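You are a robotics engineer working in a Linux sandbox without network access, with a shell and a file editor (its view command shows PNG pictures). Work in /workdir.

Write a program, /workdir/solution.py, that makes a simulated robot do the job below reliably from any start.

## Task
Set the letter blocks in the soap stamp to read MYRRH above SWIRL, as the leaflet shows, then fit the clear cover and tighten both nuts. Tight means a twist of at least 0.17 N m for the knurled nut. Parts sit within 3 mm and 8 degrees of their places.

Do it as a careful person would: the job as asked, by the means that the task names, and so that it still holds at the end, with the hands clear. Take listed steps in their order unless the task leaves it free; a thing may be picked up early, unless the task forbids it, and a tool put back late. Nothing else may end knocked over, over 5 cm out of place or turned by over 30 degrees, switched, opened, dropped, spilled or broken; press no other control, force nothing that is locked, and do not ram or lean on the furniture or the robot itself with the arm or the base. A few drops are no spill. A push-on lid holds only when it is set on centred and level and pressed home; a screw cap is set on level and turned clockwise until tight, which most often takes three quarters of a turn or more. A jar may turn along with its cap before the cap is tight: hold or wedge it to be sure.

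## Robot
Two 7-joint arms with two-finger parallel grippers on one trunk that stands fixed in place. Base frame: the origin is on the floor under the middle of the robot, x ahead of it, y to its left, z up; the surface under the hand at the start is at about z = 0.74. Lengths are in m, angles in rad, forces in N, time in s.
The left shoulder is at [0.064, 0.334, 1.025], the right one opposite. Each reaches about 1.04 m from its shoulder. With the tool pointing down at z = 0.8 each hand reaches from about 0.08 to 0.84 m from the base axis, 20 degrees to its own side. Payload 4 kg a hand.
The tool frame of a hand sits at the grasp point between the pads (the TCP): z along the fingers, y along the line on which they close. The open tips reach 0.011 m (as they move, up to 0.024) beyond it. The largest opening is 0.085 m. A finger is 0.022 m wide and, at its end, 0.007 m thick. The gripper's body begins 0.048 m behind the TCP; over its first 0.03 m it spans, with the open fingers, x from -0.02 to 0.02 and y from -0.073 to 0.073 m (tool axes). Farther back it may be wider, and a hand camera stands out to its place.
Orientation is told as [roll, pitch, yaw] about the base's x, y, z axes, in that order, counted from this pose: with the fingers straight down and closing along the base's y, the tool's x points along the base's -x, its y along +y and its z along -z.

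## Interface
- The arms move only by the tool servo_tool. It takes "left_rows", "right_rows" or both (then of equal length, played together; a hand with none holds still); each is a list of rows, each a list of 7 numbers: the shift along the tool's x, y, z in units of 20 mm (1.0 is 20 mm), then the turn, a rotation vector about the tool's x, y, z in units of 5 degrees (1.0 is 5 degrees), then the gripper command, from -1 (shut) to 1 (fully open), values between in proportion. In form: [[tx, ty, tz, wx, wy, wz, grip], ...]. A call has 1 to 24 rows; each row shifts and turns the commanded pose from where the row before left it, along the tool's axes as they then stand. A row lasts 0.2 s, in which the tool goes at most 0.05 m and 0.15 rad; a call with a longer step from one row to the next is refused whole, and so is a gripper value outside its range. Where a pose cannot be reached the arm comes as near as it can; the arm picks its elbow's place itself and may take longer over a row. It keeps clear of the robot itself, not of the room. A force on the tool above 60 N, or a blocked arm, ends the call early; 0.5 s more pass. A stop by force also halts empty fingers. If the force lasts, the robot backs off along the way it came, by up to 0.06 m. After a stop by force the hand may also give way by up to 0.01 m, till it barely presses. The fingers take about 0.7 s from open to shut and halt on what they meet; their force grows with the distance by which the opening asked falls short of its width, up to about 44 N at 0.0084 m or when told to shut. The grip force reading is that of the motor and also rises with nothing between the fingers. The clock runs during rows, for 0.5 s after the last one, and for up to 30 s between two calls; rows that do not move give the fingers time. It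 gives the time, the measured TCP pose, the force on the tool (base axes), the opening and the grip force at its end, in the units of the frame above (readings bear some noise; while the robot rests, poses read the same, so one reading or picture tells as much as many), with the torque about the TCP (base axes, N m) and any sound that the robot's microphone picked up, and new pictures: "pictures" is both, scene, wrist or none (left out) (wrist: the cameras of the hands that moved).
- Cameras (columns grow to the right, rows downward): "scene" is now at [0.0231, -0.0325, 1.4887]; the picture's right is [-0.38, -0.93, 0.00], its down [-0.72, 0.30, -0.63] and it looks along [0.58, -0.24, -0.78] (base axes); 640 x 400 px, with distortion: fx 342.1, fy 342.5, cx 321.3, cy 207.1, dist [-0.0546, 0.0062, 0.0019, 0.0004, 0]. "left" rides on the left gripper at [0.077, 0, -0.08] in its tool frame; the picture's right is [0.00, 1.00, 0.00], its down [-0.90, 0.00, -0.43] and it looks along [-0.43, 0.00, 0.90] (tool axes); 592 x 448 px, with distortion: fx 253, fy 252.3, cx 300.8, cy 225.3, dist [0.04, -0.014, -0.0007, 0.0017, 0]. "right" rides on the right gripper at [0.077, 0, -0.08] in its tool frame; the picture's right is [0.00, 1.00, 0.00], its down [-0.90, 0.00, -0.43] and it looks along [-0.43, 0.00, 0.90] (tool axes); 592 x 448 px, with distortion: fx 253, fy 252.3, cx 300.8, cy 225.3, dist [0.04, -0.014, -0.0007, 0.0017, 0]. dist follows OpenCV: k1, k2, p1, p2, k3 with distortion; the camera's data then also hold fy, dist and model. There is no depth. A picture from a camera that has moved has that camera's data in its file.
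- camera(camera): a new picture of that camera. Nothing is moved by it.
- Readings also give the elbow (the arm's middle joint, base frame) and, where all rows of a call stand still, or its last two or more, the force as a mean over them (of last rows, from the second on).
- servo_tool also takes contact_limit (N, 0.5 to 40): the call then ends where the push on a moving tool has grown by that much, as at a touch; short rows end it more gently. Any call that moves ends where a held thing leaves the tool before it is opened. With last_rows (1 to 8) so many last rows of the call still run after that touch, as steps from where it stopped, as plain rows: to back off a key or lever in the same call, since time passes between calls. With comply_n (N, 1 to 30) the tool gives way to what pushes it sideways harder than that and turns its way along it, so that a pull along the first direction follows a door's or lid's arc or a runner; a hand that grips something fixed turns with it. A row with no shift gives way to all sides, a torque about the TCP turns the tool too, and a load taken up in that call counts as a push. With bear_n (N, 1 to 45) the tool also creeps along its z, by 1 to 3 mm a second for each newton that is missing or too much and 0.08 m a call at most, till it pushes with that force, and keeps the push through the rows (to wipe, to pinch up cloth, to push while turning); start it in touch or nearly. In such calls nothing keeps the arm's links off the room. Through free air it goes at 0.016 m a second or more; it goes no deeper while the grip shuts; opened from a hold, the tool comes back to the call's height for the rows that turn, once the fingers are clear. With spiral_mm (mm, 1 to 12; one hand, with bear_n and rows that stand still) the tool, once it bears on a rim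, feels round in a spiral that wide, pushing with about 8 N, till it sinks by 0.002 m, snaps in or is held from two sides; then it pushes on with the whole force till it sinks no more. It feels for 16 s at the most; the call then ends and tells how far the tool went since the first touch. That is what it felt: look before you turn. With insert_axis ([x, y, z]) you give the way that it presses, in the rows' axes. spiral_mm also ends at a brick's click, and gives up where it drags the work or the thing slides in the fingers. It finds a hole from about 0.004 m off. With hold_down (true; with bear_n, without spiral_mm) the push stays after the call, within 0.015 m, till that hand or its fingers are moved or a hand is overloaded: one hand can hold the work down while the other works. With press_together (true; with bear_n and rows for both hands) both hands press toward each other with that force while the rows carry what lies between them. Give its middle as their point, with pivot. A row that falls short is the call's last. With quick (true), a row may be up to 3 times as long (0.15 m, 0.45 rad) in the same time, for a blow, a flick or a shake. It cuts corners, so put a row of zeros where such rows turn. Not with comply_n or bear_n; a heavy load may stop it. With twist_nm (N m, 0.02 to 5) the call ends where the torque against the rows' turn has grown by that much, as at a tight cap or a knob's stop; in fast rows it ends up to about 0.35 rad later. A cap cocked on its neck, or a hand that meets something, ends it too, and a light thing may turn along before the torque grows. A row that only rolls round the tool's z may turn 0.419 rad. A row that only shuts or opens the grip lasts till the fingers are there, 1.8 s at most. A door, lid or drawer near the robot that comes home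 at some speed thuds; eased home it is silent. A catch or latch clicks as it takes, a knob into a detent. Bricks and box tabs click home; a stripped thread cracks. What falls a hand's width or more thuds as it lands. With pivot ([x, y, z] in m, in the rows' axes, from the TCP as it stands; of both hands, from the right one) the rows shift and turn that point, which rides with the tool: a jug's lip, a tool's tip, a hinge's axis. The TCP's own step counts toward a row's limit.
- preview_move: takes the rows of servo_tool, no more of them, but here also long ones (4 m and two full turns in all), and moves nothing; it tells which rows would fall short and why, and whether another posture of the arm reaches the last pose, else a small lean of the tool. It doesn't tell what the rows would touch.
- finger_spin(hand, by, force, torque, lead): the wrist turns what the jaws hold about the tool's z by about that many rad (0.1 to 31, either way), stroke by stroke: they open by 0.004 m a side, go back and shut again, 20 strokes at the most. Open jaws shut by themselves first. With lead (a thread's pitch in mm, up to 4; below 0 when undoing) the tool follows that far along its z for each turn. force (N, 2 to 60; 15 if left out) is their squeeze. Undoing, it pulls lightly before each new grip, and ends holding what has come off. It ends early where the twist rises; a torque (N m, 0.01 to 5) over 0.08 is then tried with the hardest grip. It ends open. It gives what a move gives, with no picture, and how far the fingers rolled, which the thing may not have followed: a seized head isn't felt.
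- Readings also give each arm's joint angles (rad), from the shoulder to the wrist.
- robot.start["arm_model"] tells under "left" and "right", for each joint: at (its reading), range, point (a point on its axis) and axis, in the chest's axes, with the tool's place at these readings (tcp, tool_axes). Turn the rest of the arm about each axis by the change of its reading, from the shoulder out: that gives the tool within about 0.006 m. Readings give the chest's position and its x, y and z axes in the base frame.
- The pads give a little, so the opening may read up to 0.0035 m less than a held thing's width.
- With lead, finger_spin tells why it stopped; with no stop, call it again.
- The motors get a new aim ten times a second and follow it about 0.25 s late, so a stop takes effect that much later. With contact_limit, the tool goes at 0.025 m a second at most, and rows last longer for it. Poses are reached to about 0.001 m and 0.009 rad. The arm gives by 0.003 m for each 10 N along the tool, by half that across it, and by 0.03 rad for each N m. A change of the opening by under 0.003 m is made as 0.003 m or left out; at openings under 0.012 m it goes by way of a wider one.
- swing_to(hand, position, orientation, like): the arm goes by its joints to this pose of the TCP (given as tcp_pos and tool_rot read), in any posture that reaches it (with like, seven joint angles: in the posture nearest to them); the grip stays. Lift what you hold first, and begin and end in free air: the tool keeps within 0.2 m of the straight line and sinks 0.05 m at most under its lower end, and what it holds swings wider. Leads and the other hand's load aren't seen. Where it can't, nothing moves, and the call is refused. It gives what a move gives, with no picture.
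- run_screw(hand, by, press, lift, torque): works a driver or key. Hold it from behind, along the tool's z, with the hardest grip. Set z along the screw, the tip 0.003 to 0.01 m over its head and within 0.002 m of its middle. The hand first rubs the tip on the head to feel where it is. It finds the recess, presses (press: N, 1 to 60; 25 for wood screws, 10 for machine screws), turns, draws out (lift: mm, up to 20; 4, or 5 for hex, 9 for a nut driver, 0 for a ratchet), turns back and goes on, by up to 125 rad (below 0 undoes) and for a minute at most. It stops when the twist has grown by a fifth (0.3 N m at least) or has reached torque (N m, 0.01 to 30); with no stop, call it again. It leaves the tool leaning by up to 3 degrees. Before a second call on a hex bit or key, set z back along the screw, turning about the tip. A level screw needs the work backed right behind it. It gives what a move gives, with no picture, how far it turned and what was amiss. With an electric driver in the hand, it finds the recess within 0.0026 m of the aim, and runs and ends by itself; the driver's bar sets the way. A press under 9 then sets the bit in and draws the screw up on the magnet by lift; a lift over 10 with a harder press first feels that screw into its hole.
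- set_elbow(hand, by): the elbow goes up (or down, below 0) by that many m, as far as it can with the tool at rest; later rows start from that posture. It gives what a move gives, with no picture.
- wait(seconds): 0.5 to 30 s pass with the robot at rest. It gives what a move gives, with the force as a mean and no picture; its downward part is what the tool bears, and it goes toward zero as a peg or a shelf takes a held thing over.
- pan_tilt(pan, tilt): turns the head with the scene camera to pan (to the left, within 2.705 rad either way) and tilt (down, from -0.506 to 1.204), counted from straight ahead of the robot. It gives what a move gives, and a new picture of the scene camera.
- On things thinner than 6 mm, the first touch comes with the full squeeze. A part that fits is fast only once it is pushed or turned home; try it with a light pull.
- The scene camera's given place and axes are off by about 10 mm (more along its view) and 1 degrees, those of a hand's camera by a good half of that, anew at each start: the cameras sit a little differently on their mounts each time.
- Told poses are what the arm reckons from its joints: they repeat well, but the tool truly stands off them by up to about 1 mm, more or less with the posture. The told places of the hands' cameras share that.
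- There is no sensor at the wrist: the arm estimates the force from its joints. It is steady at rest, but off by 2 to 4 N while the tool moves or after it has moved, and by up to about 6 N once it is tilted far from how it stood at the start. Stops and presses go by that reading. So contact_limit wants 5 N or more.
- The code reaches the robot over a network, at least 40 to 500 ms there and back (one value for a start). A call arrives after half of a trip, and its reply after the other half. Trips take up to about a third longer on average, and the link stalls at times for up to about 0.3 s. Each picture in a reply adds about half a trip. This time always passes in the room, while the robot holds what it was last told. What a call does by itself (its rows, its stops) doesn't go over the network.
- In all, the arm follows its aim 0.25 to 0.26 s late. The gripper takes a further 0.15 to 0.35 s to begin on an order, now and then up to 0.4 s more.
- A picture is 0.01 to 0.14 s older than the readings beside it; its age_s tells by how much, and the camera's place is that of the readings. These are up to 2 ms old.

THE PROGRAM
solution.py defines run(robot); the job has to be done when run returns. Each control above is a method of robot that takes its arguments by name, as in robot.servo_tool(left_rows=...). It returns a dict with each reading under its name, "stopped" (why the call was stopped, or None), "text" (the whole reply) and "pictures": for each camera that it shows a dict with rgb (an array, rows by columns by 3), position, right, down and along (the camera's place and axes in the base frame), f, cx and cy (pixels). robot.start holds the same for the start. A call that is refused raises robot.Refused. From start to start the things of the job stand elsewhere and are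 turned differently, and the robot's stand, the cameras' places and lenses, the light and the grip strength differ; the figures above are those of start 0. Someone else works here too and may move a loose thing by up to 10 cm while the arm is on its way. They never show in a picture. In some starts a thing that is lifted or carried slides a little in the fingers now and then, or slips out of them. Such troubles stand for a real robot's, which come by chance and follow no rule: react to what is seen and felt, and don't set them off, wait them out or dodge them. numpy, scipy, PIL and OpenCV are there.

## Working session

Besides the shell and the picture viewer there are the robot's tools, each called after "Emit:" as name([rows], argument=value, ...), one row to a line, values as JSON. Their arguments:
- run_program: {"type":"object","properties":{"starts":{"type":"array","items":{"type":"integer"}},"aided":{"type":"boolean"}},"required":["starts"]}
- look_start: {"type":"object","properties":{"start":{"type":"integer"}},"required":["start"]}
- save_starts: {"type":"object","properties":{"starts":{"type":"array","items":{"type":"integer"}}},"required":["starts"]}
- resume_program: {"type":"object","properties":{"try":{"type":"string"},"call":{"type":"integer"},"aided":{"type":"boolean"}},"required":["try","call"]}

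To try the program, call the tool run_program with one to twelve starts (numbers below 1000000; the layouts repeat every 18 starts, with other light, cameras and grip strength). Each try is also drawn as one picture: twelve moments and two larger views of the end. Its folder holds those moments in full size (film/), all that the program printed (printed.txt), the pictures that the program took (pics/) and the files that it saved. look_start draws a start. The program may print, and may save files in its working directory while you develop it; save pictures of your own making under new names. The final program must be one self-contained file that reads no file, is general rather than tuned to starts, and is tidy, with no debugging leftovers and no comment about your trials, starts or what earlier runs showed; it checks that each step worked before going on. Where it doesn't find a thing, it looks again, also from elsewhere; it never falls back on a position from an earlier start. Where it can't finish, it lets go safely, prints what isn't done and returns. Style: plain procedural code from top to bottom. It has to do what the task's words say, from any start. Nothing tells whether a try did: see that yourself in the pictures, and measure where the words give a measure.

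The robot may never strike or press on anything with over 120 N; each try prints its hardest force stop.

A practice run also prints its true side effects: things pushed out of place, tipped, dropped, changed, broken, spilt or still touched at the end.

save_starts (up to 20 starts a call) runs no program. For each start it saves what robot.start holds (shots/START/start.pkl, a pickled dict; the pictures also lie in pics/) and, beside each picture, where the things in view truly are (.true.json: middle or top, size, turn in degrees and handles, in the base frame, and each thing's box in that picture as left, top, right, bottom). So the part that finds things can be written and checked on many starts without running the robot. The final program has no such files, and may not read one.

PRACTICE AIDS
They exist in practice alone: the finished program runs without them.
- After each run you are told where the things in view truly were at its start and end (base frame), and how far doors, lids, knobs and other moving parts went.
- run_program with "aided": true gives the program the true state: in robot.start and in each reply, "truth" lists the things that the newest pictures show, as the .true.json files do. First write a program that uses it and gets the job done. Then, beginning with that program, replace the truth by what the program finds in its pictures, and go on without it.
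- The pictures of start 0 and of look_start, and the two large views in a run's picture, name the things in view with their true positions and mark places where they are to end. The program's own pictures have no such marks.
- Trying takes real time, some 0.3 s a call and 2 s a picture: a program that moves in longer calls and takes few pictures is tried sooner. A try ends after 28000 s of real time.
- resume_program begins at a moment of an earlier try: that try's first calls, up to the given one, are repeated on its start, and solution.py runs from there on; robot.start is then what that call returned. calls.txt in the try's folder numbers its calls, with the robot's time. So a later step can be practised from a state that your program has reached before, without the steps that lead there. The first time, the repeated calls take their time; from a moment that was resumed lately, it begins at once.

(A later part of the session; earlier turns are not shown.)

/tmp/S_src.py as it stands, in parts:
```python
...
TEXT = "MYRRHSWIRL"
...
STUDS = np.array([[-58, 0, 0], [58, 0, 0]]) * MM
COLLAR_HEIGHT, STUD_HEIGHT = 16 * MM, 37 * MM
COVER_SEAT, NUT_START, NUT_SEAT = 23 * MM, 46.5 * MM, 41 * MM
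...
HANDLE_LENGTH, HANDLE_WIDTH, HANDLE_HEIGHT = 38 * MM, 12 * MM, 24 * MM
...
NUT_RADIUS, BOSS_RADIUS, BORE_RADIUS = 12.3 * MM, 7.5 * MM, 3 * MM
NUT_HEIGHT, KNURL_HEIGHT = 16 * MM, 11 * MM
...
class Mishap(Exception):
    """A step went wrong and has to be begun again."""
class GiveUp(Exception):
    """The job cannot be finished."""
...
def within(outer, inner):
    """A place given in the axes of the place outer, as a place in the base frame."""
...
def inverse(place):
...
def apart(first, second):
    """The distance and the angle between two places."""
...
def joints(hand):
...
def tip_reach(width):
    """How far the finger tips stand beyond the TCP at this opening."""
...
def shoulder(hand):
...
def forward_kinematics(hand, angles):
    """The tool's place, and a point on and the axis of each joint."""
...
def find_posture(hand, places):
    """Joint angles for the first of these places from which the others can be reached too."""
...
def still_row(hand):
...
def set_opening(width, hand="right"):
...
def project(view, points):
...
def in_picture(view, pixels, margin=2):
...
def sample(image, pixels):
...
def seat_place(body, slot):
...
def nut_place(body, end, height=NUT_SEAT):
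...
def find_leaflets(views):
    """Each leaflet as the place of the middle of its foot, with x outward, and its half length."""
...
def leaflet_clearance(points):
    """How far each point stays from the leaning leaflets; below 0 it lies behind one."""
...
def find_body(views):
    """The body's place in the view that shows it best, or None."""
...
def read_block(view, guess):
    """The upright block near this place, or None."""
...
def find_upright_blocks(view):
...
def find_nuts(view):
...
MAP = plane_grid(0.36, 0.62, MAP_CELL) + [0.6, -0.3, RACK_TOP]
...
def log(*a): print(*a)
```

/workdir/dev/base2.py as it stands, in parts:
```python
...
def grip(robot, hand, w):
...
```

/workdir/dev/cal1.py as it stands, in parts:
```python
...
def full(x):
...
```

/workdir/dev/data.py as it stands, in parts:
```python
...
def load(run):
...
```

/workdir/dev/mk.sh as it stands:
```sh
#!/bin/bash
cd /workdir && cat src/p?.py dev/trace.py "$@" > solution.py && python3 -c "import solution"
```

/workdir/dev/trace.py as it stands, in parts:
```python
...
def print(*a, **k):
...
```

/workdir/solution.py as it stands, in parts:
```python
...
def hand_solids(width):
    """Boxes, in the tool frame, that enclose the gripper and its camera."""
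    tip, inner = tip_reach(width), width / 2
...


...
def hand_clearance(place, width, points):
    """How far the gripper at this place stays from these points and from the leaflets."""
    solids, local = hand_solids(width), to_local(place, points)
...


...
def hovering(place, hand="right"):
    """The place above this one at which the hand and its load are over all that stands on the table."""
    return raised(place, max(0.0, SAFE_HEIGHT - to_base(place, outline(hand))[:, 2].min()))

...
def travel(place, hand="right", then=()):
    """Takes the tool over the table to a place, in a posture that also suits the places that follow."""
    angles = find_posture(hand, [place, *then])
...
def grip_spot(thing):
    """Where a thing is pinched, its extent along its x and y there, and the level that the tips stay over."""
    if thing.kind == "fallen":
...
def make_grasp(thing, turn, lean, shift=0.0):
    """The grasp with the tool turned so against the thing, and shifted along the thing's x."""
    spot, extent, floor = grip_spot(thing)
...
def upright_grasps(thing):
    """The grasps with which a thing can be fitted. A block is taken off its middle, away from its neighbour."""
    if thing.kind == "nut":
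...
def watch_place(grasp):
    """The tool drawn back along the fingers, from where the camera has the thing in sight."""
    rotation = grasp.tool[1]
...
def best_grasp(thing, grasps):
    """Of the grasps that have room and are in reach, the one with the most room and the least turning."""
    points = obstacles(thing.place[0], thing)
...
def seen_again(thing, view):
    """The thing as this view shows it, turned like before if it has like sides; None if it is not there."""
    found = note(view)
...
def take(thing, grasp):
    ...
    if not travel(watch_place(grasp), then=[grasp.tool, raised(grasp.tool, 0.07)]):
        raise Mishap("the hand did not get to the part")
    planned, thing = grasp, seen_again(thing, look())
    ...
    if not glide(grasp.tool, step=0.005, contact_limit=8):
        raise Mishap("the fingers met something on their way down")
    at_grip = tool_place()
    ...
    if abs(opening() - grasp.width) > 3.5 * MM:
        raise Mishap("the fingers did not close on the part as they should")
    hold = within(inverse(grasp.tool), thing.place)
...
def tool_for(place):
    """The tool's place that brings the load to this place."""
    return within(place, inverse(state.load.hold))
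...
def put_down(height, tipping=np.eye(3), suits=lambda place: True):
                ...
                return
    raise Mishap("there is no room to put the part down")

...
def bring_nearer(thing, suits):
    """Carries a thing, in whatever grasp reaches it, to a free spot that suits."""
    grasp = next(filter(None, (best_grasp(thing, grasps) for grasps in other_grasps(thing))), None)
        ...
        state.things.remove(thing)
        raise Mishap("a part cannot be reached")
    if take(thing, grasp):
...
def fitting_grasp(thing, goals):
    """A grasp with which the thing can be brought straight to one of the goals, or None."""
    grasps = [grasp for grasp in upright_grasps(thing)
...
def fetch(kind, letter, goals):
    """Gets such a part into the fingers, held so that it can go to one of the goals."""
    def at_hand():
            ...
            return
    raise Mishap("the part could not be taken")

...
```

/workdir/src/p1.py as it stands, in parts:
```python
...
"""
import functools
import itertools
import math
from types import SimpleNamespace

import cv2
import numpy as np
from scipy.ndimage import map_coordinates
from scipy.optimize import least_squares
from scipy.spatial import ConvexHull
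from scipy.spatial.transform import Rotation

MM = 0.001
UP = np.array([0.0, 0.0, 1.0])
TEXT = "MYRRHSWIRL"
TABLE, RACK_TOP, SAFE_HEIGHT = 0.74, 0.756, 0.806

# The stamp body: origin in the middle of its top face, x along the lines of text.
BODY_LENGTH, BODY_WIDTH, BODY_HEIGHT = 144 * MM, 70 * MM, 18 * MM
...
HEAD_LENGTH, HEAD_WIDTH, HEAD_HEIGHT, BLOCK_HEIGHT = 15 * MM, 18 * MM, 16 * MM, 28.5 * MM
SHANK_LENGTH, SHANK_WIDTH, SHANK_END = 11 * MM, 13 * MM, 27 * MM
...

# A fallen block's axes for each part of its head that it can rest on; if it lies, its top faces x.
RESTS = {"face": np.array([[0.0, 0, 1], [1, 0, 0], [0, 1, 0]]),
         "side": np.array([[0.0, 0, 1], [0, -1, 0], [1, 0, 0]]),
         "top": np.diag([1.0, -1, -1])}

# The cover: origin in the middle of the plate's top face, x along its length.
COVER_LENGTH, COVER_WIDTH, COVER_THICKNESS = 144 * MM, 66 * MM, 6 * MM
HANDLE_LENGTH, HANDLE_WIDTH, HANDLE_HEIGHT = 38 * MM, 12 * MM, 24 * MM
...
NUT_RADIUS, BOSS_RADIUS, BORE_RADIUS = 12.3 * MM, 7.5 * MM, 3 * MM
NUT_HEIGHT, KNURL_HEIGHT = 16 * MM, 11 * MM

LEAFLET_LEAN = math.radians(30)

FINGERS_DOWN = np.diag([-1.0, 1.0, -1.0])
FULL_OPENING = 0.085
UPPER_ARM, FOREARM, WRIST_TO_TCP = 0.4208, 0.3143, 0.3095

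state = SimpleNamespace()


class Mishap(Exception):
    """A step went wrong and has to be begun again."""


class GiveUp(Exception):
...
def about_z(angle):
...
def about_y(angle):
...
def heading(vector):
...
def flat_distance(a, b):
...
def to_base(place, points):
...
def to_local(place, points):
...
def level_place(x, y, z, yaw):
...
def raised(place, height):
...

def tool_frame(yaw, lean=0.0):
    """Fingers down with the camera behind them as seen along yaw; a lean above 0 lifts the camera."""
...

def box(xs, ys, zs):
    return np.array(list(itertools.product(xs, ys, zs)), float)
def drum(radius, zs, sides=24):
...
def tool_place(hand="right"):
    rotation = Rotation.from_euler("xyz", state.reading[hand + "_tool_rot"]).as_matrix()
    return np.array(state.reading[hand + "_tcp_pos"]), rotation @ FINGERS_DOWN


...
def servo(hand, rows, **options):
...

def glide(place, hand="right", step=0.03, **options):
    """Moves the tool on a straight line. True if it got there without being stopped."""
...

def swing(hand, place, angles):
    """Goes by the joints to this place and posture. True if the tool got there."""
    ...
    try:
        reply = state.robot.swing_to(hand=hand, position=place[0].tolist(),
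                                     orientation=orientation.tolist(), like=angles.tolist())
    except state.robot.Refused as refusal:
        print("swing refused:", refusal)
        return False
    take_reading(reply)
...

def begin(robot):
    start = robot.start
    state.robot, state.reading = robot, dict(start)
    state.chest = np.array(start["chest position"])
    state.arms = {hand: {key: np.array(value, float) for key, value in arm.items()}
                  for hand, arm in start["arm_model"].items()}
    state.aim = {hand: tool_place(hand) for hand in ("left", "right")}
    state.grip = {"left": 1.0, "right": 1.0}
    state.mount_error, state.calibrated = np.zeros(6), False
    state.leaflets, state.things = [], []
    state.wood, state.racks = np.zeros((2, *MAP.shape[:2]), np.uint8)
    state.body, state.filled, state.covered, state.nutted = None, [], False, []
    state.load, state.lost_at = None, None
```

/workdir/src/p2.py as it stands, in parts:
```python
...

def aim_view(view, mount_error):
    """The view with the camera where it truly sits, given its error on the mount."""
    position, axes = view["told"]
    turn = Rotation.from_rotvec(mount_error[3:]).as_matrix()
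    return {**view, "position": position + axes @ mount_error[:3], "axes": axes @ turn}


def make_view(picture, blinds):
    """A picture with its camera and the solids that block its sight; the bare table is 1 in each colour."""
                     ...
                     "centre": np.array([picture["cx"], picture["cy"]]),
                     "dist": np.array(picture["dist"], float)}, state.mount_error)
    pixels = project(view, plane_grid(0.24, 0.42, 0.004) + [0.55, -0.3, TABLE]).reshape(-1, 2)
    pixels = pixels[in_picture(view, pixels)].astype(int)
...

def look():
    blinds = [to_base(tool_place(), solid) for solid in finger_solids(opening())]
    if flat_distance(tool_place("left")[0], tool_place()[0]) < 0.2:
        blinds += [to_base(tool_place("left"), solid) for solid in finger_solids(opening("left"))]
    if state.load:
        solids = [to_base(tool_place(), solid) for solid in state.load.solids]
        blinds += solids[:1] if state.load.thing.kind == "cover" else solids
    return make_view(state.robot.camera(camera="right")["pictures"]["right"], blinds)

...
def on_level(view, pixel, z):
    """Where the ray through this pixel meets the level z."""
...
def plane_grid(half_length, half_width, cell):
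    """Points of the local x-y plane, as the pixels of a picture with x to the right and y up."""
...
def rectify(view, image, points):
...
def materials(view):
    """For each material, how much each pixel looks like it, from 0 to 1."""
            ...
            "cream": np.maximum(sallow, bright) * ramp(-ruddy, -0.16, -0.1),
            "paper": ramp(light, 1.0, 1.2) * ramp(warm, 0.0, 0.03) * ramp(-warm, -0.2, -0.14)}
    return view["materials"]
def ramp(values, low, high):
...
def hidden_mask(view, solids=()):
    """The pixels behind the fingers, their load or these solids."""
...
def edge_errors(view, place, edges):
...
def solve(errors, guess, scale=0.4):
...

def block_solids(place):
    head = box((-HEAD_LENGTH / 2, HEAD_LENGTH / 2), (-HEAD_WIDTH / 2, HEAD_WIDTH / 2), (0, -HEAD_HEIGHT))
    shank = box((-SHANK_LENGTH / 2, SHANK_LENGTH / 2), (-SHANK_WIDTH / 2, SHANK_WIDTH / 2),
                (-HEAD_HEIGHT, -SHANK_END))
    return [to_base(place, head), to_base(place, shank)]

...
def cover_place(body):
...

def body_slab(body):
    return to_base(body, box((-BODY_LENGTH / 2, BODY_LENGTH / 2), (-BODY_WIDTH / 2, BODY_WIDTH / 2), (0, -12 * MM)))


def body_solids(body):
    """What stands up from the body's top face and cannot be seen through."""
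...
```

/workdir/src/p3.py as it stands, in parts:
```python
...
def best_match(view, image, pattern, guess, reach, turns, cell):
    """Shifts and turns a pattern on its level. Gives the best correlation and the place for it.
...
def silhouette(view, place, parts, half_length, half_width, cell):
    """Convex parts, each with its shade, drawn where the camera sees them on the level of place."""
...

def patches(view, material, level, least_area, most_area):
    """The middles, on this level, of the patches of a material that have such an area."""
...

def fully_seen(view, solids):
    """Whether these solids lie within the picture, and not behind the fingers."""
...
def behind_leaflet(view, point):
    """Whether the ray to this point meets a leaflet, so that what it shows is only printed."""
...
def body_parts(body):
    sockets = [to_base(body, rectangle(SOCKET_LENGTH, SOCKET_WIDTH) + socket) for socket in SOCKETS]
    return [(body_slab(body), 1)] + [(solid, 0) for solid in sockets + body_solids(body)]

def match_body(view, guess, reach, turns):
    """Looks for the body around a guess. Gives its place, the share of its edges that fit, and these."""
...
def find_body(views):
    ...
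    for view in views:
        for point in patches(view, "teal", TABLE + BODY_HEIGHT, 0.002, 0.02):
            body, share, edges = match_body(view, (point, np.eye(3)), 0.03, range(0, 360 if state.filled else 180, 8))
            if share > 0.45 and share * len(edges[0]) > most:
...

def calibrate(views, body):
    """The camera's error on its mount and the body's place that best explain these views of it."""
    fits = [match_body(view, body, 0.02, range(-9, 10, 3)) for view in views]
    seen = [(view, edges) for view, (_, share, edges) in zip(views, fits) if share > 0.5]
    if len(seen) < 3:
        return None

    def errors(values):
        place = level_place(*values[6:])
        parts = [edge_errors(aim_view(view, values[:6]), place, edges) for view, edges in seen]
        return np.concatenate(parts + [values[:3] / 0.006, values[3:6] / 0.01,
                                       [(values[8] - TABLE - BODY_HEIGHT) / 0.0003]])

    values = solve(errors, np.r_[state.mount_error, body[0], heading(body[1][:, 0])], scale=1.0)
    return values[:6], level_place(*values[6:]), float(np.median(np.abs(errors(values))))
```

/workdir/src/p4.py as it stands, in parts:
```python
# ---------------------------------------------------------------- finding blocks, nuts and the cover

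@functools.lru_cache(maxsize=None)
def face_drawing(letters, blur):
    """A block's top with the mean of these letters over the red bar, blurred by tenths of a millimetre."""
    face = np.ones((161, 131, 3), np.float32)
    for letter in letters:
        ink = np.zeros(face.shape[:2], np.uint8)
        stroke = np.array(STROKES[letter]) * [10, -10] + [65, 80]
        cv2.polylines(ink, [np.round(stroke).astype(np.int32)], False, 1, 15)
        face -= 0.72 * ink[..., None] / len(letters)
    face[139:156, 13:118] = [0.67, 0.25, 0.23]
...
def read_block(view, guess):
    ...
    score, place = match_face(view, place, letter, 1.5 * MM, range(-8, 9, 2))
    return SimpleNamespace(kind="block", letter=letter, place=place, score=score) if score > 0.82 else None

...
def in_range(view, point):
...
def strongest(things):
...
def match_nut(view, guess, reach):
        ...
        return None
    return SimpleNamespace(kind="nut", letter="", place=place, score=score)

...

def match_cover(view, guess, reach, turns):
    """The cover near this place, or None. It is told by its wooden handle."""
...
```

```bash
cd /workdir && cp -r src src_run020 && python3 - <<'E'
import re
def sub(path, old, new, count=1):
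    s = open(path).read()
    assert s.count(old) >= 1, (path, old)
    if count == 1: assert s.count(old) == 1, (path, old, s.count(old))
    open(path, 'w').write(s.replace(old, new))

p = 'src/p1.py'
sub(p, '''import functools
import itertools
import math
from types import SimpleNamespace
''', '''import functools
import itertools
import math
from collections import Counter
from types import SimpleNamespace
''')
sub(p, '''from scipy.ndimage import map_coordinates
from scipy.optimize import least_squares
from scipy.spatial import ConvexHull
''', '''from scipy.ndimage import gaussian_filter1d, grey_erosion, map_coordinates
from scipy.optimize import least_squares
''')
sub(p, '''TABLE, RACK_TOP, SAFE_HEIGHT = 0.74, 0.756, 0.806
''', '''TABLE, RACK_TOP, SPARE_TOP, SAFE_HEIGHT = 0.74, 0.756, 0.774, 0.81
''')
sub(p, '''# A fallen block's axes for each part of its head that it can rest on; if it lies, its top faces x.
RESTS = {"face": np.array([[0.0, 0, 1], [1, 0, 0], [0, 1, 0]]),
         "side": np.array([[0.0, 0, 1], [0, -1, 0], [1, 0, 0]]),
         "top": np.diag([1.0, -1, -1])}

''', '')
sub(p, '''NUT_HEIGHT, KNURL_HEIGHT = 16 * MM, 11 * MM

LEAFLET_LEAN = math.radians(30)

FINGERS_DOWN = np.diag([-1.0, 1.0, -1.0])
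FULL_OPENING = 0.085
''', '''NUT_HEIGHT, KNURL_HEIGHT = 16 * MM, 11 * MM
NUT_PITCH, NUT_TORQUE = 1 * MM, 0.27

# The ways in which a fallen part can rest: how far its top leans toward x, and its turn about its own axis (degrees).
RESTS = {"block": {"face": (90, 90), "side": (90, 0), "top": (180, 0)},
         "nut": {"cone": (46, 0), "rim": (90, 0)},
         "cover": {}}
MATERIAL = {"block": "cream", "nut": "dark", "cover": "wood"}

LEAFLET_LEAN = math.radians(30)

FINGERS_DOWN = np.diag([-1.0, 1.0, -1.0])
CAMERA_MOUNT = [0.077, 0, -0.08]
FULL_OPENING, SPIN_SWEEP = 0.085, 2.5
''')
sub(p, '''def tool_frame(yaw, lean=0.0):''', '''def drawn_back(tool, distance):
    return tool[0] - distance * tool[1][:, 2], tool[1]


def tool_frame(yaw, lean=0.0):''')
sub(p, '''def box(xs, ys, zs):''', '''def yaw_and_lean(rotation):
    """The inverse of tool_frame."""
    return heading(rotation[:, 1]) - math.pi / 2, math.atan2(rotation[2, 0], -rotation[2, 2])


def box(xs, ys, zs):''')
sub(p, '''    return np.array(state.reading[hand + "_tcp_pos"]), rotation @ FINGERS_DOWN
''', '''    return state.reading[hand + "_tcp_pos"] - state.errors[6] * UP, rotation @ FINGERS_DOWN
''')
s = open(p).read()
a, b = s.index('def glide('), s.index('def swing(')
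s = s[:a] + '''def rows_between(first, second, step):
    """The equal shifts and turns, each in the tool's own axes, that lead from one place to another."""
    shift = to_local(first, second[0])
    turn = Rotation.from_matrix(first[1].T @ second[1]).as_rotvec()
    count = max(1, math.ceil(np.linalg.norm(shift) / step), math.ceil(np.linalg.norm(turn) / 0.13))
    turned = Rotation.from_rotvec(np.outer(np.arange(count) / count, turn)).as_matrix()
    return [[*(shift @ axes / count / 0.02), *(np.degrees(turn / count) / 5)] for axes in turned]


def glide(*places, hand="right", step=0.015, **options):
    """Moves the tool on straight lines through these places. True if it was not stopped."""
    rows = [row + [state.grip[hand]] for first, second in zip([state.aim[hand], *places], places)
            for row in rows_between(first, second, step)]
    for first in range(0, len(rows), 24):
        if servo(hand, rows[first:first + 24], **options)["stopped"]:
            state.aim[hand] = tool_place(hand)
            return False
    state.aim[hand] = places[-1]
    return True


''' + s[b:]
a = s.index('def begin(')
s = s[:a] + '''def begin(robot):
    start = robot.start
    state.robot, state.reading = robot, dict(start)
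    state.chest = np.array(start["chest position"])
    state.arms = {hand: {key: np.array(value, float) for key, value in arm.items()}
                  for hand, arm in start["arm_model"].items()}
    # The errors: the camera's shift and turn on its mount, and by how much the arm's heights read too high.
    state.errors, state.calibrated, state.camera_offsets = np.zeros(7), False, []
    state.aim = {hand: tool_place(hand) for hand in ("left", "right")}
    state.grip = {"left": 1.0, "right": 1.0}
    state.leaflets, state.things = [], []
    state.wood, state.racks = np.zeros((2, *MAP.shape[:2]), np.uint8)
    state.body, state.filled, state.covered, state.nutted = None, [], False, []
    state.load, state.lost_at = None, None


'''
open(p, 'w').write(s)
sub(p, '''        reply = state.robot.swing_to(hand=hand, position=place[0].tolist(),
                                     orientation=orientation.tolist(), like=angles.tolist())
    except state.robot.Refused as refusal:
        print("swing refused:", refusal)
        return False''', '''        reply = state.robot.swing_to(hand=hand, position=(place[0] + state.errors[6] * UP).tolist(),
                                     orientation=orientation.tolist(), like=angles.tolist())
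    except state.robot.Refused as refusal:
        log("swing refused:", refusal)
        return False''')

p = 'src/p2.py'
sub(p, '''def aim_view(view, mount_error):
    """The view with the camera where it truly sits, given its error on the mount."""
    position, axes = view["told"]
    turn = Rotation.from_rotvec(mount_error[3:]).as_matrix()
    return {**view, "position": position + axes @ mount_error[:3], "axes": axes @ turn}
''', '''def aim_view(view, errors):
    """The view with the camera where it truly is, given these errors of its told place."""
    position, axes = view["told"]
    turn = Rotation.from_rotvec(errors[3:6]).as_matrix()
    return {**view, "position": position + axes @ errors[:3] - errors[6] * UP, "axes": axes @ turn}
''')
sub(p, "state.mount_error)\n    pixels", "state.errors)\n    pixels")
sub(p, '''def look():
    blinds =''', '''def look():
    """A view from the right hand, with the camera's told position brought in line with that of the tool."""
    picture = state.robot.camera(camera="right")["pictures"]["right"]
    state.camera_offsets.append(picture["position"] - to_base(tool_place(), CAMERA_MOUNT) - state.errors[6] * UP)
    blinds =''')
sub(p, '''    return make_view(state.robot.camera(camera="right")["pictures"]["right"], blinds)''',
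 '''    return make_view({**picture, "position": picture["position"] - np.median(state.camera_offsets, axis=0)}, blinds)''')
sub(p, '''            "paper": ramp(light''', '''            "dark": ramp(-light, -0.55, -0.42) * ramp(-np.maximum(np.abs(warm), np.abs(ruddy)), -0.2, -0.12),
            "paper": ramp(light''')
sub(p, '''def body_slab(body):
    return to_base(body, box((-BODY_LENGTH / 2, BODY_LENGTH / 2), (-BODY_WIDTH / 2, BODY_WIDTH / 2), (0, -12 * MM)))
''', '''def body_slab(body, depth):
    return to_base(body, box((-BODY_LENGTH / 2, BODY_LENGTH / 2), (-BODY_WIDTH / 2, BODY_WIDTH / 2), (0, -depth)))
''')
sub(p, '''def block_solids(place):
    head = box((-HEAD_LENGTH / 2, HEAD_LENGTH / 2), (-HEAD_WIDTH / 2, HEAD_WIDTH / 2), (0, -HEAD_HEIGHT))
    shank = box((-SHANK_LENGTH / 2, SHANK_LENGTH / 2), (-SHANK_WIDTH / 2, SHANK_WIDTH / 2),
                (-HEAD_HEIGHT, -SHANK_END))
''', '''def block_solids(place):
    head = box((-HEAD_LENGTH / 2, HEAD_LENGTH / 2), (-HEAD_WIDTH / 2, HEAD_WIDTH / 2), (0, -HEAD_HEIGHT))
    shank = box((-SHANK_LENGTH / 2, SHANK_LENGTH / 2), (-SHANK_WIDTH / 2, SHANK_WIDTH / 2),
                (-HEAD_HEIGHT, -SHANK_END))
''')

p = 'src/p3.py'
s = open(p).read()
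a, b = s.index('def patches('), s.index('def fully_seen(')
s = s[:a] + '''def patches(view, material, level, least_area, most_area, known=()):
    """The patches of a material that have such an area, as places on this level with x along their length.

    What lies behind the known solids is left out.
    """
    cell, kernel = 1.5 * MM, np.ones((3, 3), np.uint8)
    below = np.r_[on_level(view, view["centre"] - [0, 60], level)[:2], level]
    half = min(0.32, 1.3 * (view["position"][2] - level))
    grid = plane_grid(half, half, cell) + below
    mask = (rectify(view, materials(view)[material] * (1 - hidden_mask(view, known)), grid) > 0.5).astype(np.uint8)
    mask = cv2.morphologyEx(cv2.morphologyEx(mask, cv2.MORPH_CLOSE, kernel), cv2.MORPH_OPEN, kernel)
    _, labels, stats, _ = cv2.connectedComponentsWithStats(mask)
    found = [grid[labels == label] for label in range(1, len(stats))
             if least_area < stats[label, 4] * cell ** 2 < most_area]
    return [(points.mean(0), about_z(heading(np.linalg.eigh(np.cov(points.T))[1][:, 2])))
            for points in found if not behind_leaflet(view, points.mean(0))]


''' + s[b:]
open(p, 'w').write(s)
sub(p, '''    return [(body_slab(body), 1)]''', '''    return [(body_slab(body, 12 * MM), 1)]''')
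sub(p, '''        for point in patches(view, "teal", TABLE + BODY_HEIGHT, 0.002, 0.02):
            body, share, edges = match_body(view, (point, np.eye(3)), 0.03, range(0, 360 if state.filled else 180, 8))''',
'''        for patch in patches(view, "teal", TABLE + BODY_HEIGHT, 0.002, 0.02):
            body, share, edges = match_body(view, patch, 0.03, range(0, 360 if state.filled else 180, 8))''')
s = open(p).read()
a = s.index('def calibrate(')
s = s[:a] + '''def calibrate(views, body):
    """Finds the errors and the body's place that best explain these views of it. True if they do it well."""
    fits = [match_body(view, body, 0.02, range(-9, 10, 3)) for view in views]
    seen = [(view, edges) for view, (_, share, edges) in zip(views, fits) if share > 0.5]
    if len(seen) < 3:
        return False

    def place_of(values):
        return level_place(values[7], values[8], TABLE + BODY_HEIGHT, values[9])

    def misfits(values):
        parts = [edge_errors(aim_view(view, values), place_of(values), edges) for view, edges in seen]
        return np.concatenate(parts + [values[:3] / 0.006, values[3:6] / 0.01, values[6:7] / 0.001])

    values = solve(misfits, np.r_[state.errors, body[0][:2], heading(body[1][:, 0])], scale=1.0)
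    log("calibrate", len(seen), np.median(np.abs(misfits(values))).round(2))
    if np.median(np.abs(misfits(values))) < 0.5:
        state.errors, state.body, state.calibrated = values[:7], place_of(values), True
    return state.calibrated


'''
open(p, 'w').write(s)

p = 'src/p4.py'
sub(p, '''# ---------------------------------------------------------------- finding blocks, nuts and the cover

''', '''# ---------------------------------------------------------------- finding blocks, nuts and the cover

def make_thing(kind, place, score=1.0, letter="", rest="upright"):
    return SimpleNamespace(kind=kind, place=place, score=score, letter=letter, rest=rest)


def moved(thing, place):
    return SimpleNamespace(**{**vars(thing), "place": place})


''')
sub(p, '''    return SimpleNamespace(kind="block", letter=letter, place=place, score=score) if score > 0.82 else None''',
 '''    return make_thing("block", place, score, letter) if score > 0.82 else None''')
sub(p, '''    return SimpleNamespace(kind="nut", letter="", place=place, score=score)''', '''    return make_thing("nut", place, score)''')
s = open(p).read()
a = s.index('def match_cover(')
s = s[:a] + '''def match_handle(view, guess, reach, turns):
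    """How well the cover's wooden handle shows near this place of the cover, and where."""
    for cell, reach, turns in ((1.5 * MM, reach, turns), (0.5 * MM, 3 * MM, range(-9, 10, 3))):
        score, guess = best_match(view, materials(view)["wood"], lambda place: silhouette(
            view, place, [(cover_solids(place)[0], 1)], 0.045, 0.036, cell), guess, reach, np.radians(turns), cell)
    return score, guess


def find_covers(view):
    covers = []
    for patch in patches(view, "wood", TABLE + COVER_THICKNESS + HANDLE_HEIGHT / 2, 3e-4, 2e-3):
        if in_range(view, patch[0]):
            score, place = match_handle(view, raised(patch, -HANDLE_HEIGHT / 2), 6 * MM, range(0, 180, 10))
            covers.append(make_thing("cover", score > 0.8 and fit_plate(view, place), score))
    return [cover for cover in covers if cover.place]


def solids_of(thing):
    """Convex pieces that make up a thing. The place of a fallen part is level, in the middle of its head or knurl."""
    place = thing.place
    if thing.kind == "body":
        return ([body_slab(place, BODY_HEIGHT)] + body_solids(place)
                + (cover_solids(cover_place(place))[1:] if state.covered else []))
    if thing.rest in RESTS.get(thing.kind, ()):
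        lean, turn = np.radians(RESTS[thing.kind][thing.rest])
        axes = place[1] @ about_y(lean) @ about_z(turn)
        place = place[0] + (HEAD_HEIGHT if thing.kind == "block" else KNURL_HEIGHT) / 2 * axes[:, 2], axes
    return {"nut": nut_solids, "cover": cover_solids}.get(thing.kind, block_solids)(place)


def corners_of(thing, tipping=np.eye(3)):
    """The corners of a thing in the axes of its own place, tipped so."""
    return np.vstack(solids_of(moved(thing, (np.zeros(3), tipping))))


def match_outline(view, thing, reach, turns):
    """The thing where, near its place, its outline best fits what looks like its material."""
    place = thing.place
    for cell, reach, turns in ((1.5 * MM, reach, turns), (0.5 * MM, 2 * MM, range(-12, 13, 3))):
        score, place = best_match(view, materials(view)[MATERIAL[thing.kind]], lambda place: silhouette(
            view, place, [(solid, 1) for solid in solids_of(moved(thing, place))], 0.03, 0.024, cell),
            place, reach, np.radians(turns), cell)
    return make_thing(thing.kind, place, score, rest=thing.rest)


def find_fallen(view, kind, known):
    """The parts of a kind in sight that have fallen over on the table, apart from the known solids."""
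    found = []
    for point, axes in patches(view, MATERIAL[kind], TABLE + 10 * MM, 1.5e-4, 1.3e-3, known):
        matches = []
        for rest in RESTS[kind] if in_sight(view, point) else ():
            guess = make_thing(kind, None, rest=rest)
            guess.place = np.r_[point[:2], TABLE - corners_of(guess)[:, 2].min()], axes
            matches.append(match_outline(view, guess, 9 * MM, range(0, 360, 15)))
        found += [match for match in strongest(matches)[:1] if match.score > 0.7]
    return found


def in_sight(view, point):
    """Whether a block or nut at this point of the table would show in this view."""
    foot = np.r_[point[:2], TABLE]
    return (in_range(view, foot + 1.3 * BLOCK_HEIGHT * UP) and flat_distance(foot, view["position"]) < 0.19
            and fully_seen(view, [foot + drum(17 * MM, (0, BLOCK_HEIGHT), 8)]))


'''
open(p, 'w').write(s)
E
grep -n "SHANK_END" src/*.py
```

```text
src/p1.py:34:SHANK_LENGTH, SHANK_WIDTH, SHANK_END = 11 * MM, 13 * MM, 27 * MM
src/p2.py:195:                (-HEAD_HEIGHT, -SHANK_END))
```

```bash
cd /workdir && cat > src/p5.py <<'E'
# ---------------------------------------------------------------- keeping track of the table

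MAP_CELL = 2.5 * MM
MAP = plane_grid(0.36, 0.62, MAP_CELL) + [0.6, -0.3, RACK_TOP]


def stamp():
    return make_thing("body", state.body)


def on_stamp(point):
    return (np.abs(to_local(state.body, point)[:2]) < [BODY_LENGTH / 2, BODY_WIDTH / 2]).all()


def map_cells(points):
    """The column and the row of the map for each point."""
    return np.round((np.asarray(points) - MAP[0, 0])[..., :2] * [1, -1] / MAP_CELL).astype(np.int32)


def note_racks(view):
    """Adds the wood in this view to the map, and outlines the racks: the wood that is wide enough for one."""
    in_view = (in_picture(view, project(view, MAP)) & (rectify(view, hidden_mask(view), MAP) == 0)
               & (np.linalg.norm(MAP - view["position"], axis=2) < 1.5 * (view["position"][2] - RACK_TOP)))
    state.wood[in_view] = rectify(view, materials(view)["wood"], MAP)[in_view] > 0.5
    wide = cv2.morphologyEx(state.wood, cv2.MORPH_CLOSE, np.ones((7, 7), np.uint8))
    wide = cv2.dilate(cv2.erode(wide, np.ones((19, 19), np.uint8)), np.ones((17, 17), np.uint8))
    state.racks = np.zeros_like(wide)
    for contour in cv2.findContours(wide, cv2.RETR_EXTERNAL, cv2.CHAIN_APPROX_SIMPLE)[0]:
        cv2.fillConvexPoly(state.racks, np.round(cv2.boxPoints(cv2.minAreaRect(contour))).astype(np.int32), 1)


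def on_rack(point):
    return sample(state.racks, map_cells([point]))[0] > 0


def on_table(thing):
    return not on_stamp(thing.place[0]) and not on_rack(thing.place[0])


def known_solids():
    return [solid for thing in state.things + [stamp()] for solid in solids_of(thing)]


def parts_missing(kind):
    """How many of the parts of this kind that are still to be fitted are not known to stand upright on the table."""
    wanted = {"block": [letter for slot, letter in enumerate(TEXT) if slot not in state.filled],
              "cover": [""] * (not state.covered), "nut": [""] * (len(STUDS) - len(state.nutted))}[kind]
    known = [thing.letter for thing in state.things if thing.kind == kind and thing.rest == "upright"]
    return sum((Counter(wanted) - Counter(known)).values())


def note(view):
    """Brings the stamp's place, the racks and the loose things up to date. Gives the things in this view."""
    state.body = find_body([view]) or state.body
    if state.load:
        return []
    note_racks(view)
    found = find_upright_blocks(view) + find_nuts(view) + find_covers(view)
    for thing in found:
        if thing.letter not in TEXT and not on_stamp(thing.place[0]):
            top = on_level(view, project(view, thing.place[0]), SPARE_TOP)
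            thing.kind, thing.place = "spare", (top, thing.place[1])
    found = [thing for thing in found if thing.kind == "spare" or on_table(thing)]
    kept = [old for old in state.things if (old.rest == "upright" or not in_sight(view, old.place[0]))
            and all(flat_distance(old.place[0], new.place[0]) > 14 * MM for new in found)]
    state.things = found + [old for old in kept if old.kind == "spare" or on_table(old)]
    fallen = [thing for kind in ("block", "nut") if parts_missing(kind)
              for thing in find_fallen(view, kind, known_solids()) if on_table(thing)]
    state.things += fallen
    return found + fallen


def forget(thing):
    state.things = [other for other in state.things if other is not thing]


def height_map(but, rack_height):
    """The height of all that stands on the table, but for one thing; 0 where the table is bare."""
    things = [thing for thing in state.things if thing is not but] + ([] if but.kind == "body" else [stamp()])
    heights = np.zeros(MAP.shape[:2], np.float32)
    for solid in sorted((solid for thing in things for solid in solids_of(thing)), key=lambda s: s[:, 2].max()):
        cv2.fillConvexPoly(heights, cv2.convexHull(map_cells(solid)), solid[:, 2].max())
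    return np.maximum(heights, state.racks * np.float32(rack_height))


def obstacles(near, but):
    """Points on the tops of all that stands near this point, but for one thing."""
    heights = height_map(but, RACK_TOP)
    points = np.c_[MAP[heights > 0][:, :2], heights[heights > 0]]
    return points[np.linalg.norm(points[:, :2] - near[:2], axis=1) < 0.22]


def survey_places(wider):
    """Tool places from which the camera sees the whole work area, the far row last."""
    rows = [(0.44, 0.0, (-0.07, -0.32, -0.57)), (0.58, 0.0, (-0.59, -0.32, -0.05)), (0.72, 0.22, (-0.04, -0.32, -0.59))]
    if wider:
        rows = [(0.33, 0.0, (-0.1, -0.45)), (0.46, 0.0, (-0.72, -0.45, -0.2, 0.07)),
                (0.62, 0.15, (0.07, -0.2, -0.45, -0.72)), (0.76, 0.5, (-0.68, -0.45, -0.2, 0.03))]
    return [(np.array([x, y, 0.92]), tool_frame(math.pi, lean)) for x, lean, ys in rows for y in ys]


def look_over(point):
    """A view with the camera right above this point, or as near to that as the hand gets."""
    toward = heading(shoulder("right") - point)
    for short, lean, turn in itertools.product((0.0, 0.07), (0.2, 0.45), (0.0, 0.8, -0.8)):
        rotation = tool_frame(toward + turn, lean)
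        camera = np.r_[point[:2], TABLE + 0.21] + short * about_z(toward)[:, 0]
        if travel((camera - rotation @ CAMERA_MOUNT, rotation)):
            break
    return look()


def search(have_it, hint):
    """Looks at the spot hinted at, then over the whole table from two sets of places, until it is found."""
    note(look_over(hint))
    for wider in (False, True):
        for place in sorted(survey_places(wider), key=lambda place: flat_distance(place[0] + [0.05, 0, 0], hint)):
            if have_it():
                return True
            if travel(place):
                note(look())
    return have_it()


def find_stamp():
    before = state.body
    if not search(lambda: state.body is not before, before[0]):
        raise GiveUp("the stamp was not found again")


def refit_body(view):
    """Finds the stamp in this view, or else elsewhere. True if it is about where it was thought to be."""
    before = state.body
    body, share, edges = match_body(view, before, 8 * MM, range(-6, 7, 3))
    log("refit", round(share, 2), len(edges[0]), np.round(apart(body, before), 4))
    if share < 0.45:
        find_stamp()
        return False
    state.body = body
    distance, angle = apart(body, before)
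    return distance < 5 * MM and angle < 0.08


def views_of_body():
    """Views of the stamp from several sides."""
    toward, views = heading(shoulder("right") - state.body[0]), []
    for turn, lean in ((1.6, 0), (0, 0), (0, 0.45), (-1.6, 0), (1.3, 0.35), (-1.3, 0.35), (0.8, 0.2), (-0.8, 0.2)):
        if len(views) < 5 and travel(drawn_back((state.body[0], tool_frame(toward + turn, lean)), 0.09 + 0.05 * lean)):
            views.append(look())
    return views


def get_to_know_the_table():
    """Finds the leaflets and the stamp, calibrates the camera on the stamp, and notes all the loose things."""
    for wider in (False, True, False, True):
        views = [look() for place in survey_places(wider) if travel(place)]
        state.leaflets = state.leaflets or find_leaflets(views[-3:])
        state.body = find_body(views)
        if state.body and calibrate(views_of_body(), state.body):
            body, views = state.body, [aim_view(view, state.errors) for view in views]
            state.leaflets = find_leaflets(views[-3:]) or state.leaflets
            for view in views:
                note(view)
            state.body = body
            return
    raise GiveUp("the stamp body was not found")


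E
cat > src/p6.py <<'E'
# ---------------------------------------------------------------- moving about

def hand_solids(width):
    """Boxes, in the tool frame, that enclose the gripper and its camera."""
    tip, inner = tip_reach(width), width / 2
    pad = box((-0.011, 0.011), (inner, inner + 0.008), (tip - 0.038, tip))
    return [pad, pad * [1, -1, 1],
            box((-0.016, 0.016), (-inner - 0.028, inner + 0.028), (-0.05, tip - 0.034)),
            box((-0.022, 0.022), (-0.075, 0.075), (-0.085, -0.04)),
            box((-0.056, 0.1), (-0.046, 0.046), (-0.12, -0.083))]


def box_distance(points, corners):
    outside = np.maximum(corners.min(0) - points, points - corners.max(0)).clip(0)
    return np.linalg.norm(outside, axis=1).min(initial=1.0)


def hand_clearance(place, width, points):
    """How far the gripper at this place stays from these points and from the leaflets."""
    solids, local = hand_solids(width), to_local(place, points)
    return min([box_distance(local, solid) for solid in solids]
               + [leaflet_clearance(to_base(place, np.vstack(solids))).min()])


def moving_solids(hand):
    """The gripper and its load, in the tool frame."""
    return hand_solids(opening(hand)) + (state.load.solids if state.load and hand == "right" else [])


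def outline(place, hand="right"):
    return to_base(place, np.vstack(moving_solids(hand)))


def hovering(place, hand="right"):
    """The place above this one at which the hand and its load are over all that stands on the table."""
    return raised(place, max(0.0, SAFE_HEIGHT - outline(place, hand)[:, 2].min()))


def rise(hand="right"):
    if hovering(state.aim[hand], hand)[0][2] > state.aim[hand][0][2] + 2 * MM:
        glide(hovering(state.aim[hand], hand), hand=hand)


def path_is_clear(hand, first, last):
    for angles in np.linspace(first, last, 14)[1:-1]:
        corners = outline(forward_kinematics(hand, angles)[0], hand)
        if corners[:, 2].min() < SAFE_HEIGHT - 4 * MM or leaflet_clearance(corners).min() < 0.012:
            return False
    return True


def travel(place, hand="right", then=()):
    """Takes the tool over the table to a place, in a posture that also suits the places that follow."""
    angles = find_posture(hand, [place, *then])
    if angles is None or leaflet_clearance(outline(place, hand)).min() < 5 * MM:
        return False
    rise(hand)
    if not path_is_clear(hand, joints(hand), angles):
        detour = find_posture(hand, [(np.array([0.5, shoulder(hand)[1], 0.96]), tool_frame(math.pi))])
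        detour[6] = (joints(hand)[6] + angles[6]) / 2
        swing(hand, forward_kinematics(hand, detour)[0], detour)
    return swing(hand, place, angles)


def park(hand):
    travel((np.array([0.38, 0.3 if hand == "left" else -0.42, 1.03]), tool_frame(math.pi)), hand)


# ---------------------------------------------------------------- carrying

def cheapest_way(costs, start, goal):
    """The cells, as row and column, from start to goal along which the costs add up to the least."""
    diagonal = np.array([[0.4, 0, 0.4], [0, 0, 0], [0.4, 0, 0.4]])
    to_go = np.full(costs.shape, np.inf)
    to_go[goal] = 0
    for _ in range(sum(costs.shape)):
        to_go = np.minimum(to_go, grey_erosion(to_go, structure=-diagonal, mode="nearest") + costs)
    to_go, way = np.pad(to_go, 1, constant_values=np.inf), [start]
    while way[-1] != goal:
        row, column = way[-1]
        down, across = divmod((to_go[row:row + 3, column:column + 3] + diagonal).argmin(), 3)
        way.append((row + down - 1, column + across - 1))
    return way


def way_over_table(heights, start, goal):
    """Points from start to goal that keep, where they can, to bare table within easy reach."""
    spots = MAP[::4, ::4]
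    radius = round(np.abs(corners_of(state.load.thing)[:, 1]).max() / MAP_CELL) + 4
    beneath = cv2.dilate(heights, cv2.getStructuringElement(cv2.MORPH_ELLIPSE, (2 * radius + 1,) * 2))[::4, ::4]
    awkward = ((spots[..., 0] > 0.66) | (spots[..., 0] < 0.34) | (spots[..., 1] > -0.02)
               | (np.linalg.norm((spots - shoulder("right"))[..., :2], axis=2) > 0.62))
    costs = 1 + 3 * awkward + 4 * (beneath > 0) + 4 * (beneath > TABLE + BLOCK_HEIGHT + 2 * MM)
    first, last = (tuple(np.clip(map_cells(point)[::-1] // 4, 0, np.array(costs.shape) - 1)) for point in (start, goal))
    way = [spots[cell][:2] for cell in cheapest_way(costs, first, last)]
    return np.vstack([start[:2], gaussian_filter1d(way, 1.5, axis=0, mode="nearest")[2:-2], goal[:2]])


def least_height(tool, heights):
    """The height at which the tool, otherwise placed so, has the hand and its load just on these heights."""
    lifts = []
    for solid in moving_solids("right"):
        corners, footprint = to_base(tool, solid), np.zeros(heights.shape, np.uint8)
        cv2.fillConvexPoly(footprint, cv2.convexHull(map_cells(corners)), 1)
        lifts.append(heights[footprint > 0].max(initial=TABLE) - corners[:, 2].min())
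    return tool[0][2] + max(lifts)


def low_way(goal, angles):
    """Tool places that take the load to just over its goal, no higher than they must be, ending in this posture."""
    start, offset = state.aim["right"], state.load.hold[0]
    heights = height_map(state.load.thing, SPARE_TOP)
    way = way_over_table(heights, to_base(start, offset), to_base(goal, offset))

    # The tool turns the way round that its joints allow, on the part of the way that is far from the leaflets.
    between = [forward_kinematics("right", q)[0][1] for q in np.linspace(joints("right"), angles, 12)]
    bearings = np.unwrap([yaw_and_lean(rotation) for rotation in (start[1], *between, goal[1])], axis=0)
    shares = np.r_[0, np.cumsum((np.maximum(way[1:, 0], way[:-1, 0]) < 0.65) + 1e-3)]
    stages = np.c_[way, bearings[0] + np.outer(shares / shares[-1], bearings[-1] - bearings[0])]
    along = np.r_[0, np.cumsum(np.linalg.norm(np.diff(stages, axis=0) * [1, 1, 0.12, 0.12], axis=1) + 1e-9)]
    even = np.linspace(0, along[-1], math.ceil(along[-1] / 0.014) + 1)
    tools = []
    for x, y, yaw, lean in zip(*(np.interp(even, along, column) for column in stages.T)):
        tools.append((np.array([x, y, TABLE]) - tool_frame(yaw, lean) @ offset, tool_frame(yaw, lean)))

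    # Low things may have been overlooked while blocks are still about, and to the left of the work area.
    bare = np.where((MAP[..., 1] > -0.02) | (state.load.thing.kind == "block"), TABLE + 0.021, TABLE + 0.007)
    heights = np.maximum(cv2.dilate(heights, np.ones((7, 7), np.uint8)) + 0.012, bare)
    needed = np.array([least_height(tool, heights) for tool in tools])
    needed[-1] = max(needed[-1], goal[0][2] + 5 * MM)
    ramps = needed - 1.5 * (np.abs(even[:, None] - even) - 0.014).clip(0)
    return [(np.r_[tool[0][:2], z], tool[1]) for tool, z in zip(tools, ramps.max(1))]


def carry(goal):
    """Takes the load to just over this place of the tool, low down so that it cannot fall far. True if it got there."""
    angles = find_posture("right", [raised(goal, 0.065), goal])
    if angles is None:
        return False
    way = low_way(goal, angles)
    if (all(leaflet_clearance(outline(place)).min() > 3 * MM for place in way)
            and all(find_posture("right", way[i:i + 4:3]) is not None for i in range(0, len(way), 3))):
        glide(*way, way[-1], way[-1], step=0.026)
        distance, angle = apart(tool_place(), way[-1])
        log("carried", len(way), ((tool_place()[0] - way[-1][0]) / MM).round(1), round(angle, 3), "z", round(max(p[0][2] for p in way), 3), way[-1][0][2].round(3), (joints("right") - angles).round(1))
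        if distance < 2 * MM and angle < 0.03:
            return True
    log("high carry")
    return travel(hovering(goal), then=[goal])


# ---------------------------------------------------------------- taking things and putting them down

def grip_spot(thing):
    """Where a thing is pinched, its extent along its x and y there, and the level that the tips stay over."""
    if thing.rest != "upright":
        low, high = corners_of(thing).min(0), corners_of(thing).max(0)
        return [(low[0] + high[0]) / 2, 0, 0], (high - low)[:2], low[2]
    return {"block": ([0, 0, -5.5 * MM], (HEAD_LENGTH, HEAD_WIDTH), -BLOCK_HEIGHT),
            "nut": ([0, 0, -5.5 * MM], (2 * NUT_RADIUS, 2 * NUT_RADIUS), -NUT_HEIGHT),
            "cover": ([0, 0, 11.5 * MM], (HANDLE_LENGTH, HANDLE_WIDTH), 0.0),
            "body": ([0, 0, -4 * MM], (BODY_LENGTH, BODY_WIDTH), -BODY_HEIGHT)}[thing.kind]


def make_grasp(thing, turn, lean, shift=0.0):
    """The grasp with the tool turned so against the thing, and shifted along the thing's x."""
    spot, extent, floor = grip_spot(thing)
    width = extent[1] if abs(math.sin(turn)) < 0.5 else extent[0]
    rotation = tool_frame(turn, lean)
    tip = np.array(spot) + [shift, 0, 0] + 5.5 * MM * rotation[:, 2]
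    tip[2] = max(tip[2], floor + 2.5 * MM + 11 * MM * math.sin(lean))
    tool = within(thing.place, drawn_back((tip, rotation), tip_reach(width)))
    return SimpleNamespace(tool=tool, width=width, lean=lean, turn=turn, shift=shift,
                           opening=min(FULL_OPENING, width + (15 if width > 0.05 else 11) * MM))


def upright_grasps(thing):
    """The grasps with which a thing can be fitted. A block is taken off its middle, away from its neighbour."""
    if thing.kind == "nut":
        return [make_grasp(thing, turn, 0.0) for turn in np.arange(12) * math.pi / 6]
    shifts = {"block": [4 * MM], "body": [0.0, 0.012, -0.012, 0.024, -0.024]}.get(thing.kind, [0.0])
    return [make_grasp(thing, turn, 0.0, shift) for shift in shifts for turn in (0.0, math.pi)]


def watch_place(grasp):
    """The tool drawn back along the fingers, from where the camera has the thing in sight."""
    lowest = to_base(grasp.tool, np.vstack(hand_solids(grasp.opening)))[:, 2].min()
    return drawn_back(grasp.tool, max(0.06, (SAFE_HEIGHT - lowest) / math.cos(grasp.lean)))


def best_grasp(thing, grasps):
    """Of the grasps that have room and are in reach, the one with the most room and the least turning."""
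    points = obstacles(thing.place[0], thing)
    for grasp in grasps:
        grasp.room = hand_clearance(grasp.tool, grasp.opening, points)
    ranked = sorted(grasps, key=lambda grasp: (-round(min(grasp.room, 8 * MM), 3), abs(grasp.shift),
                                               apart(grasp.tool, tool_place())[1]))
    return next((grasp for grasp in ranked if grasp.room > 0.5 * MM and find_posture(
        "right", [watch_place(grasp), grasp.tool, raised(grasp.tool, 0.07)]) is not None), None)


def any_grasp(thing):
    """The least leaning grasp with which a thing can be brought to a better spot, or None."""
    count = 12 if thing.kind == "nut" and thing.rest == "upright" else 4 if thing.kind == "block" else 2
    for lean in (0.0, 0.2, 0.35, 0.5, 0.65, 0.8):
        grasp = best_grasp(thing, [make_grasp(thing, turn, lean) for turn in np.arange(count) * 2 * math.pi / count])
        if grasp:
            return grasp
    return None


def seen_again(thing, view):
    """The thing as this view shows it, turned like before if it has like sides; None if it is not there."""
    if thing.kind == "body":
        return stamp() if refit_body(view) else None
    if thing.rest != "upright" and match_outline(view, thing, 4 * MM, [0]).score > 0.6:
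        return thing
    forget(thing)
    for other in note(view):
        alike = (other.kind, other.letter, other.rest) == (thing.kind, thing.letter, thing.rest)
        if alike and flat_distance(other.place[0], thing.place[0]) < 0.02:
            if thing.kind == "cover" and other.place[1][:, 0] @ thing.place[1][:, 0] < 0:
                other.place = other.place[0], about_z(math.pi) @ other.place[1]
            return other
    state.lost_at = thing.place[0]
    return None


def take(thing, grasp):
    """Looks at the thing from close by and grips it. False if it is not where it was."""
    rise()
    set_opening(grasp.opening)
    if not travel(watch_place(grasp), then=[grasp.tool, raised(grasp.tool, 0.07)]):
        raise Mishap("the hand did not get to the part")
    planned, thing = grasp, seen_again(thing, look())
    if thing is None:
        return False
    grasp = make_grasp(thing, planned.turn, planned.lean, planned.shift)
    distance, angle = apart(grasp.tool, planned.tool)
    if distance > 0.012 or angle > 0.2:
        return False
    glide(drawn_back(grasp.tool, 0.025))
    state.lost_at = thing.place[0]
    forget(thing)
    if not glide(grasp.tool, step=0.005, contact_limit=8):
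        if apart(tool_place(), grasp.tool)[0] > 5 * MM:
            raise Mishap("the fingers met something on their way down")
        glide(drawn_back(state.aim["right"], 1.5 * MM))
    at_grip = tool_place()
    set_opening(0.0)
    if abs(opening() - grasp.width) > 3.5 * MM:
        raise Mishap("the fingers did not close on the part as they should")
    hold = within(inverse(grasp.tool), thing.place)
    hold[0][[0, 2]] = to_local(at_grip, thing.place[0])[[0, 2]]
    pick_up(thing, hold)
    return True


def pick_up(thing, hold):
    """Notes that the fingers hold this thing, at this place of the tool frame."""
    state.load = SimpleNamespace(thing=thing, hold=hold, width=opening(), solids=solids_of(moved(thing, hold)))
    state.lost_at = None


def tool_for(place):
    """The tool's place that brings the load to this place."""
    return within(place, inverse(state.load.hold))


def release():
    width, state.load = state.load.width, None
    set_opening(width + 8 * MM)
    rise()


def free_places(wanted, tipping):
    """Level places for the load, tipped so, that have room all round; those near the wanted spot first."""
    corners = corners_of(state.load.thing, tipping)
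    spots = np.array(list(itertools.product(np.arange(0.385, 0.59, 0.02), np.arange(-0.56, -0.09, 0.02))))
    for spot in sorted(spots, key=lambda spot: flat_distance(spot, wanted)):
        points = obstacles(spot, state.load.thing)
        places = [level_place(*spot, TABLE - corners[:, 2].min(), yaw) for yaw in np.arange(12) * math.pi / 6]
        tools = [tool_for((place[0], place[1] @ tipping)) for place in places]
        for place, tool in sorted(zip(places, tools), key=lambda pair: apart(pair[1], tool_place())[1]):
            if (box_distance(to_local(place, points)[:, :2], corners[:, :2]) > 0.03
                    and hand_clearance(tool, state.load.width + 8 * MM, points) > 8 * MM):
                yield place, tool


def put_down(suits=lambda place: True, tipping=np.eye(3), wanted=None):
    """Sets the load, tipped so, on a free spot that suits, near the wanted one or else near by. Then looks at it."""
    thing = state.load.thing
    for place, tool in free_places(wanted or tool_place()[0], tipping):
        if suits(place) and carry(tool):
            lowest = to_base(tool, np.vstack(hand_solids(opening())))[:, 2].min()
            glide(raised(tool, TABLE + MM - lowest), step=0.003, contact_limit=6)
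            release()
            state.body = place if thing.kind == "body" else state.body
            state.lost_at = place[0]
            note(look_over(place[0]))
            return
    raise Mishap("there is no room to put the part down")


def bring_nearer(thing, suits):
    """Carries a thing, in whatever grasp reaches it, to a free spot that suits."""
    grasp = any_grasp(thing)
    if grasp is None:
        forget(thing)
        raise Mishap("a part cannot be reached")
    if take(thing, grasp):
        put_down(lambda place: suits(moved(thing, place)))


# ---------------------------------------------------------------- getting hold of parts, fallen ones too

def tipping_grasp(thing, least_room):
    """A steeply leaning grasp of a fallen part, whose closing line it can be tipped about; or None."""
    shift = {"top": 9 * MM, "cone": 0.0}.get(thing.rest, 7 * MM)
    grasp = best_grasp(thing, [make_grasp(thing, 0.0, math.radians(50), shift)])
    return grasp if grasp and grasp.room > least_room else None


def raise_up(thing):
    """One step toward standing a fallen part up: tips it over, or lays it where there is room for that."""
    forget(thing)
    for seen in note(look_over(thing.place[0])):
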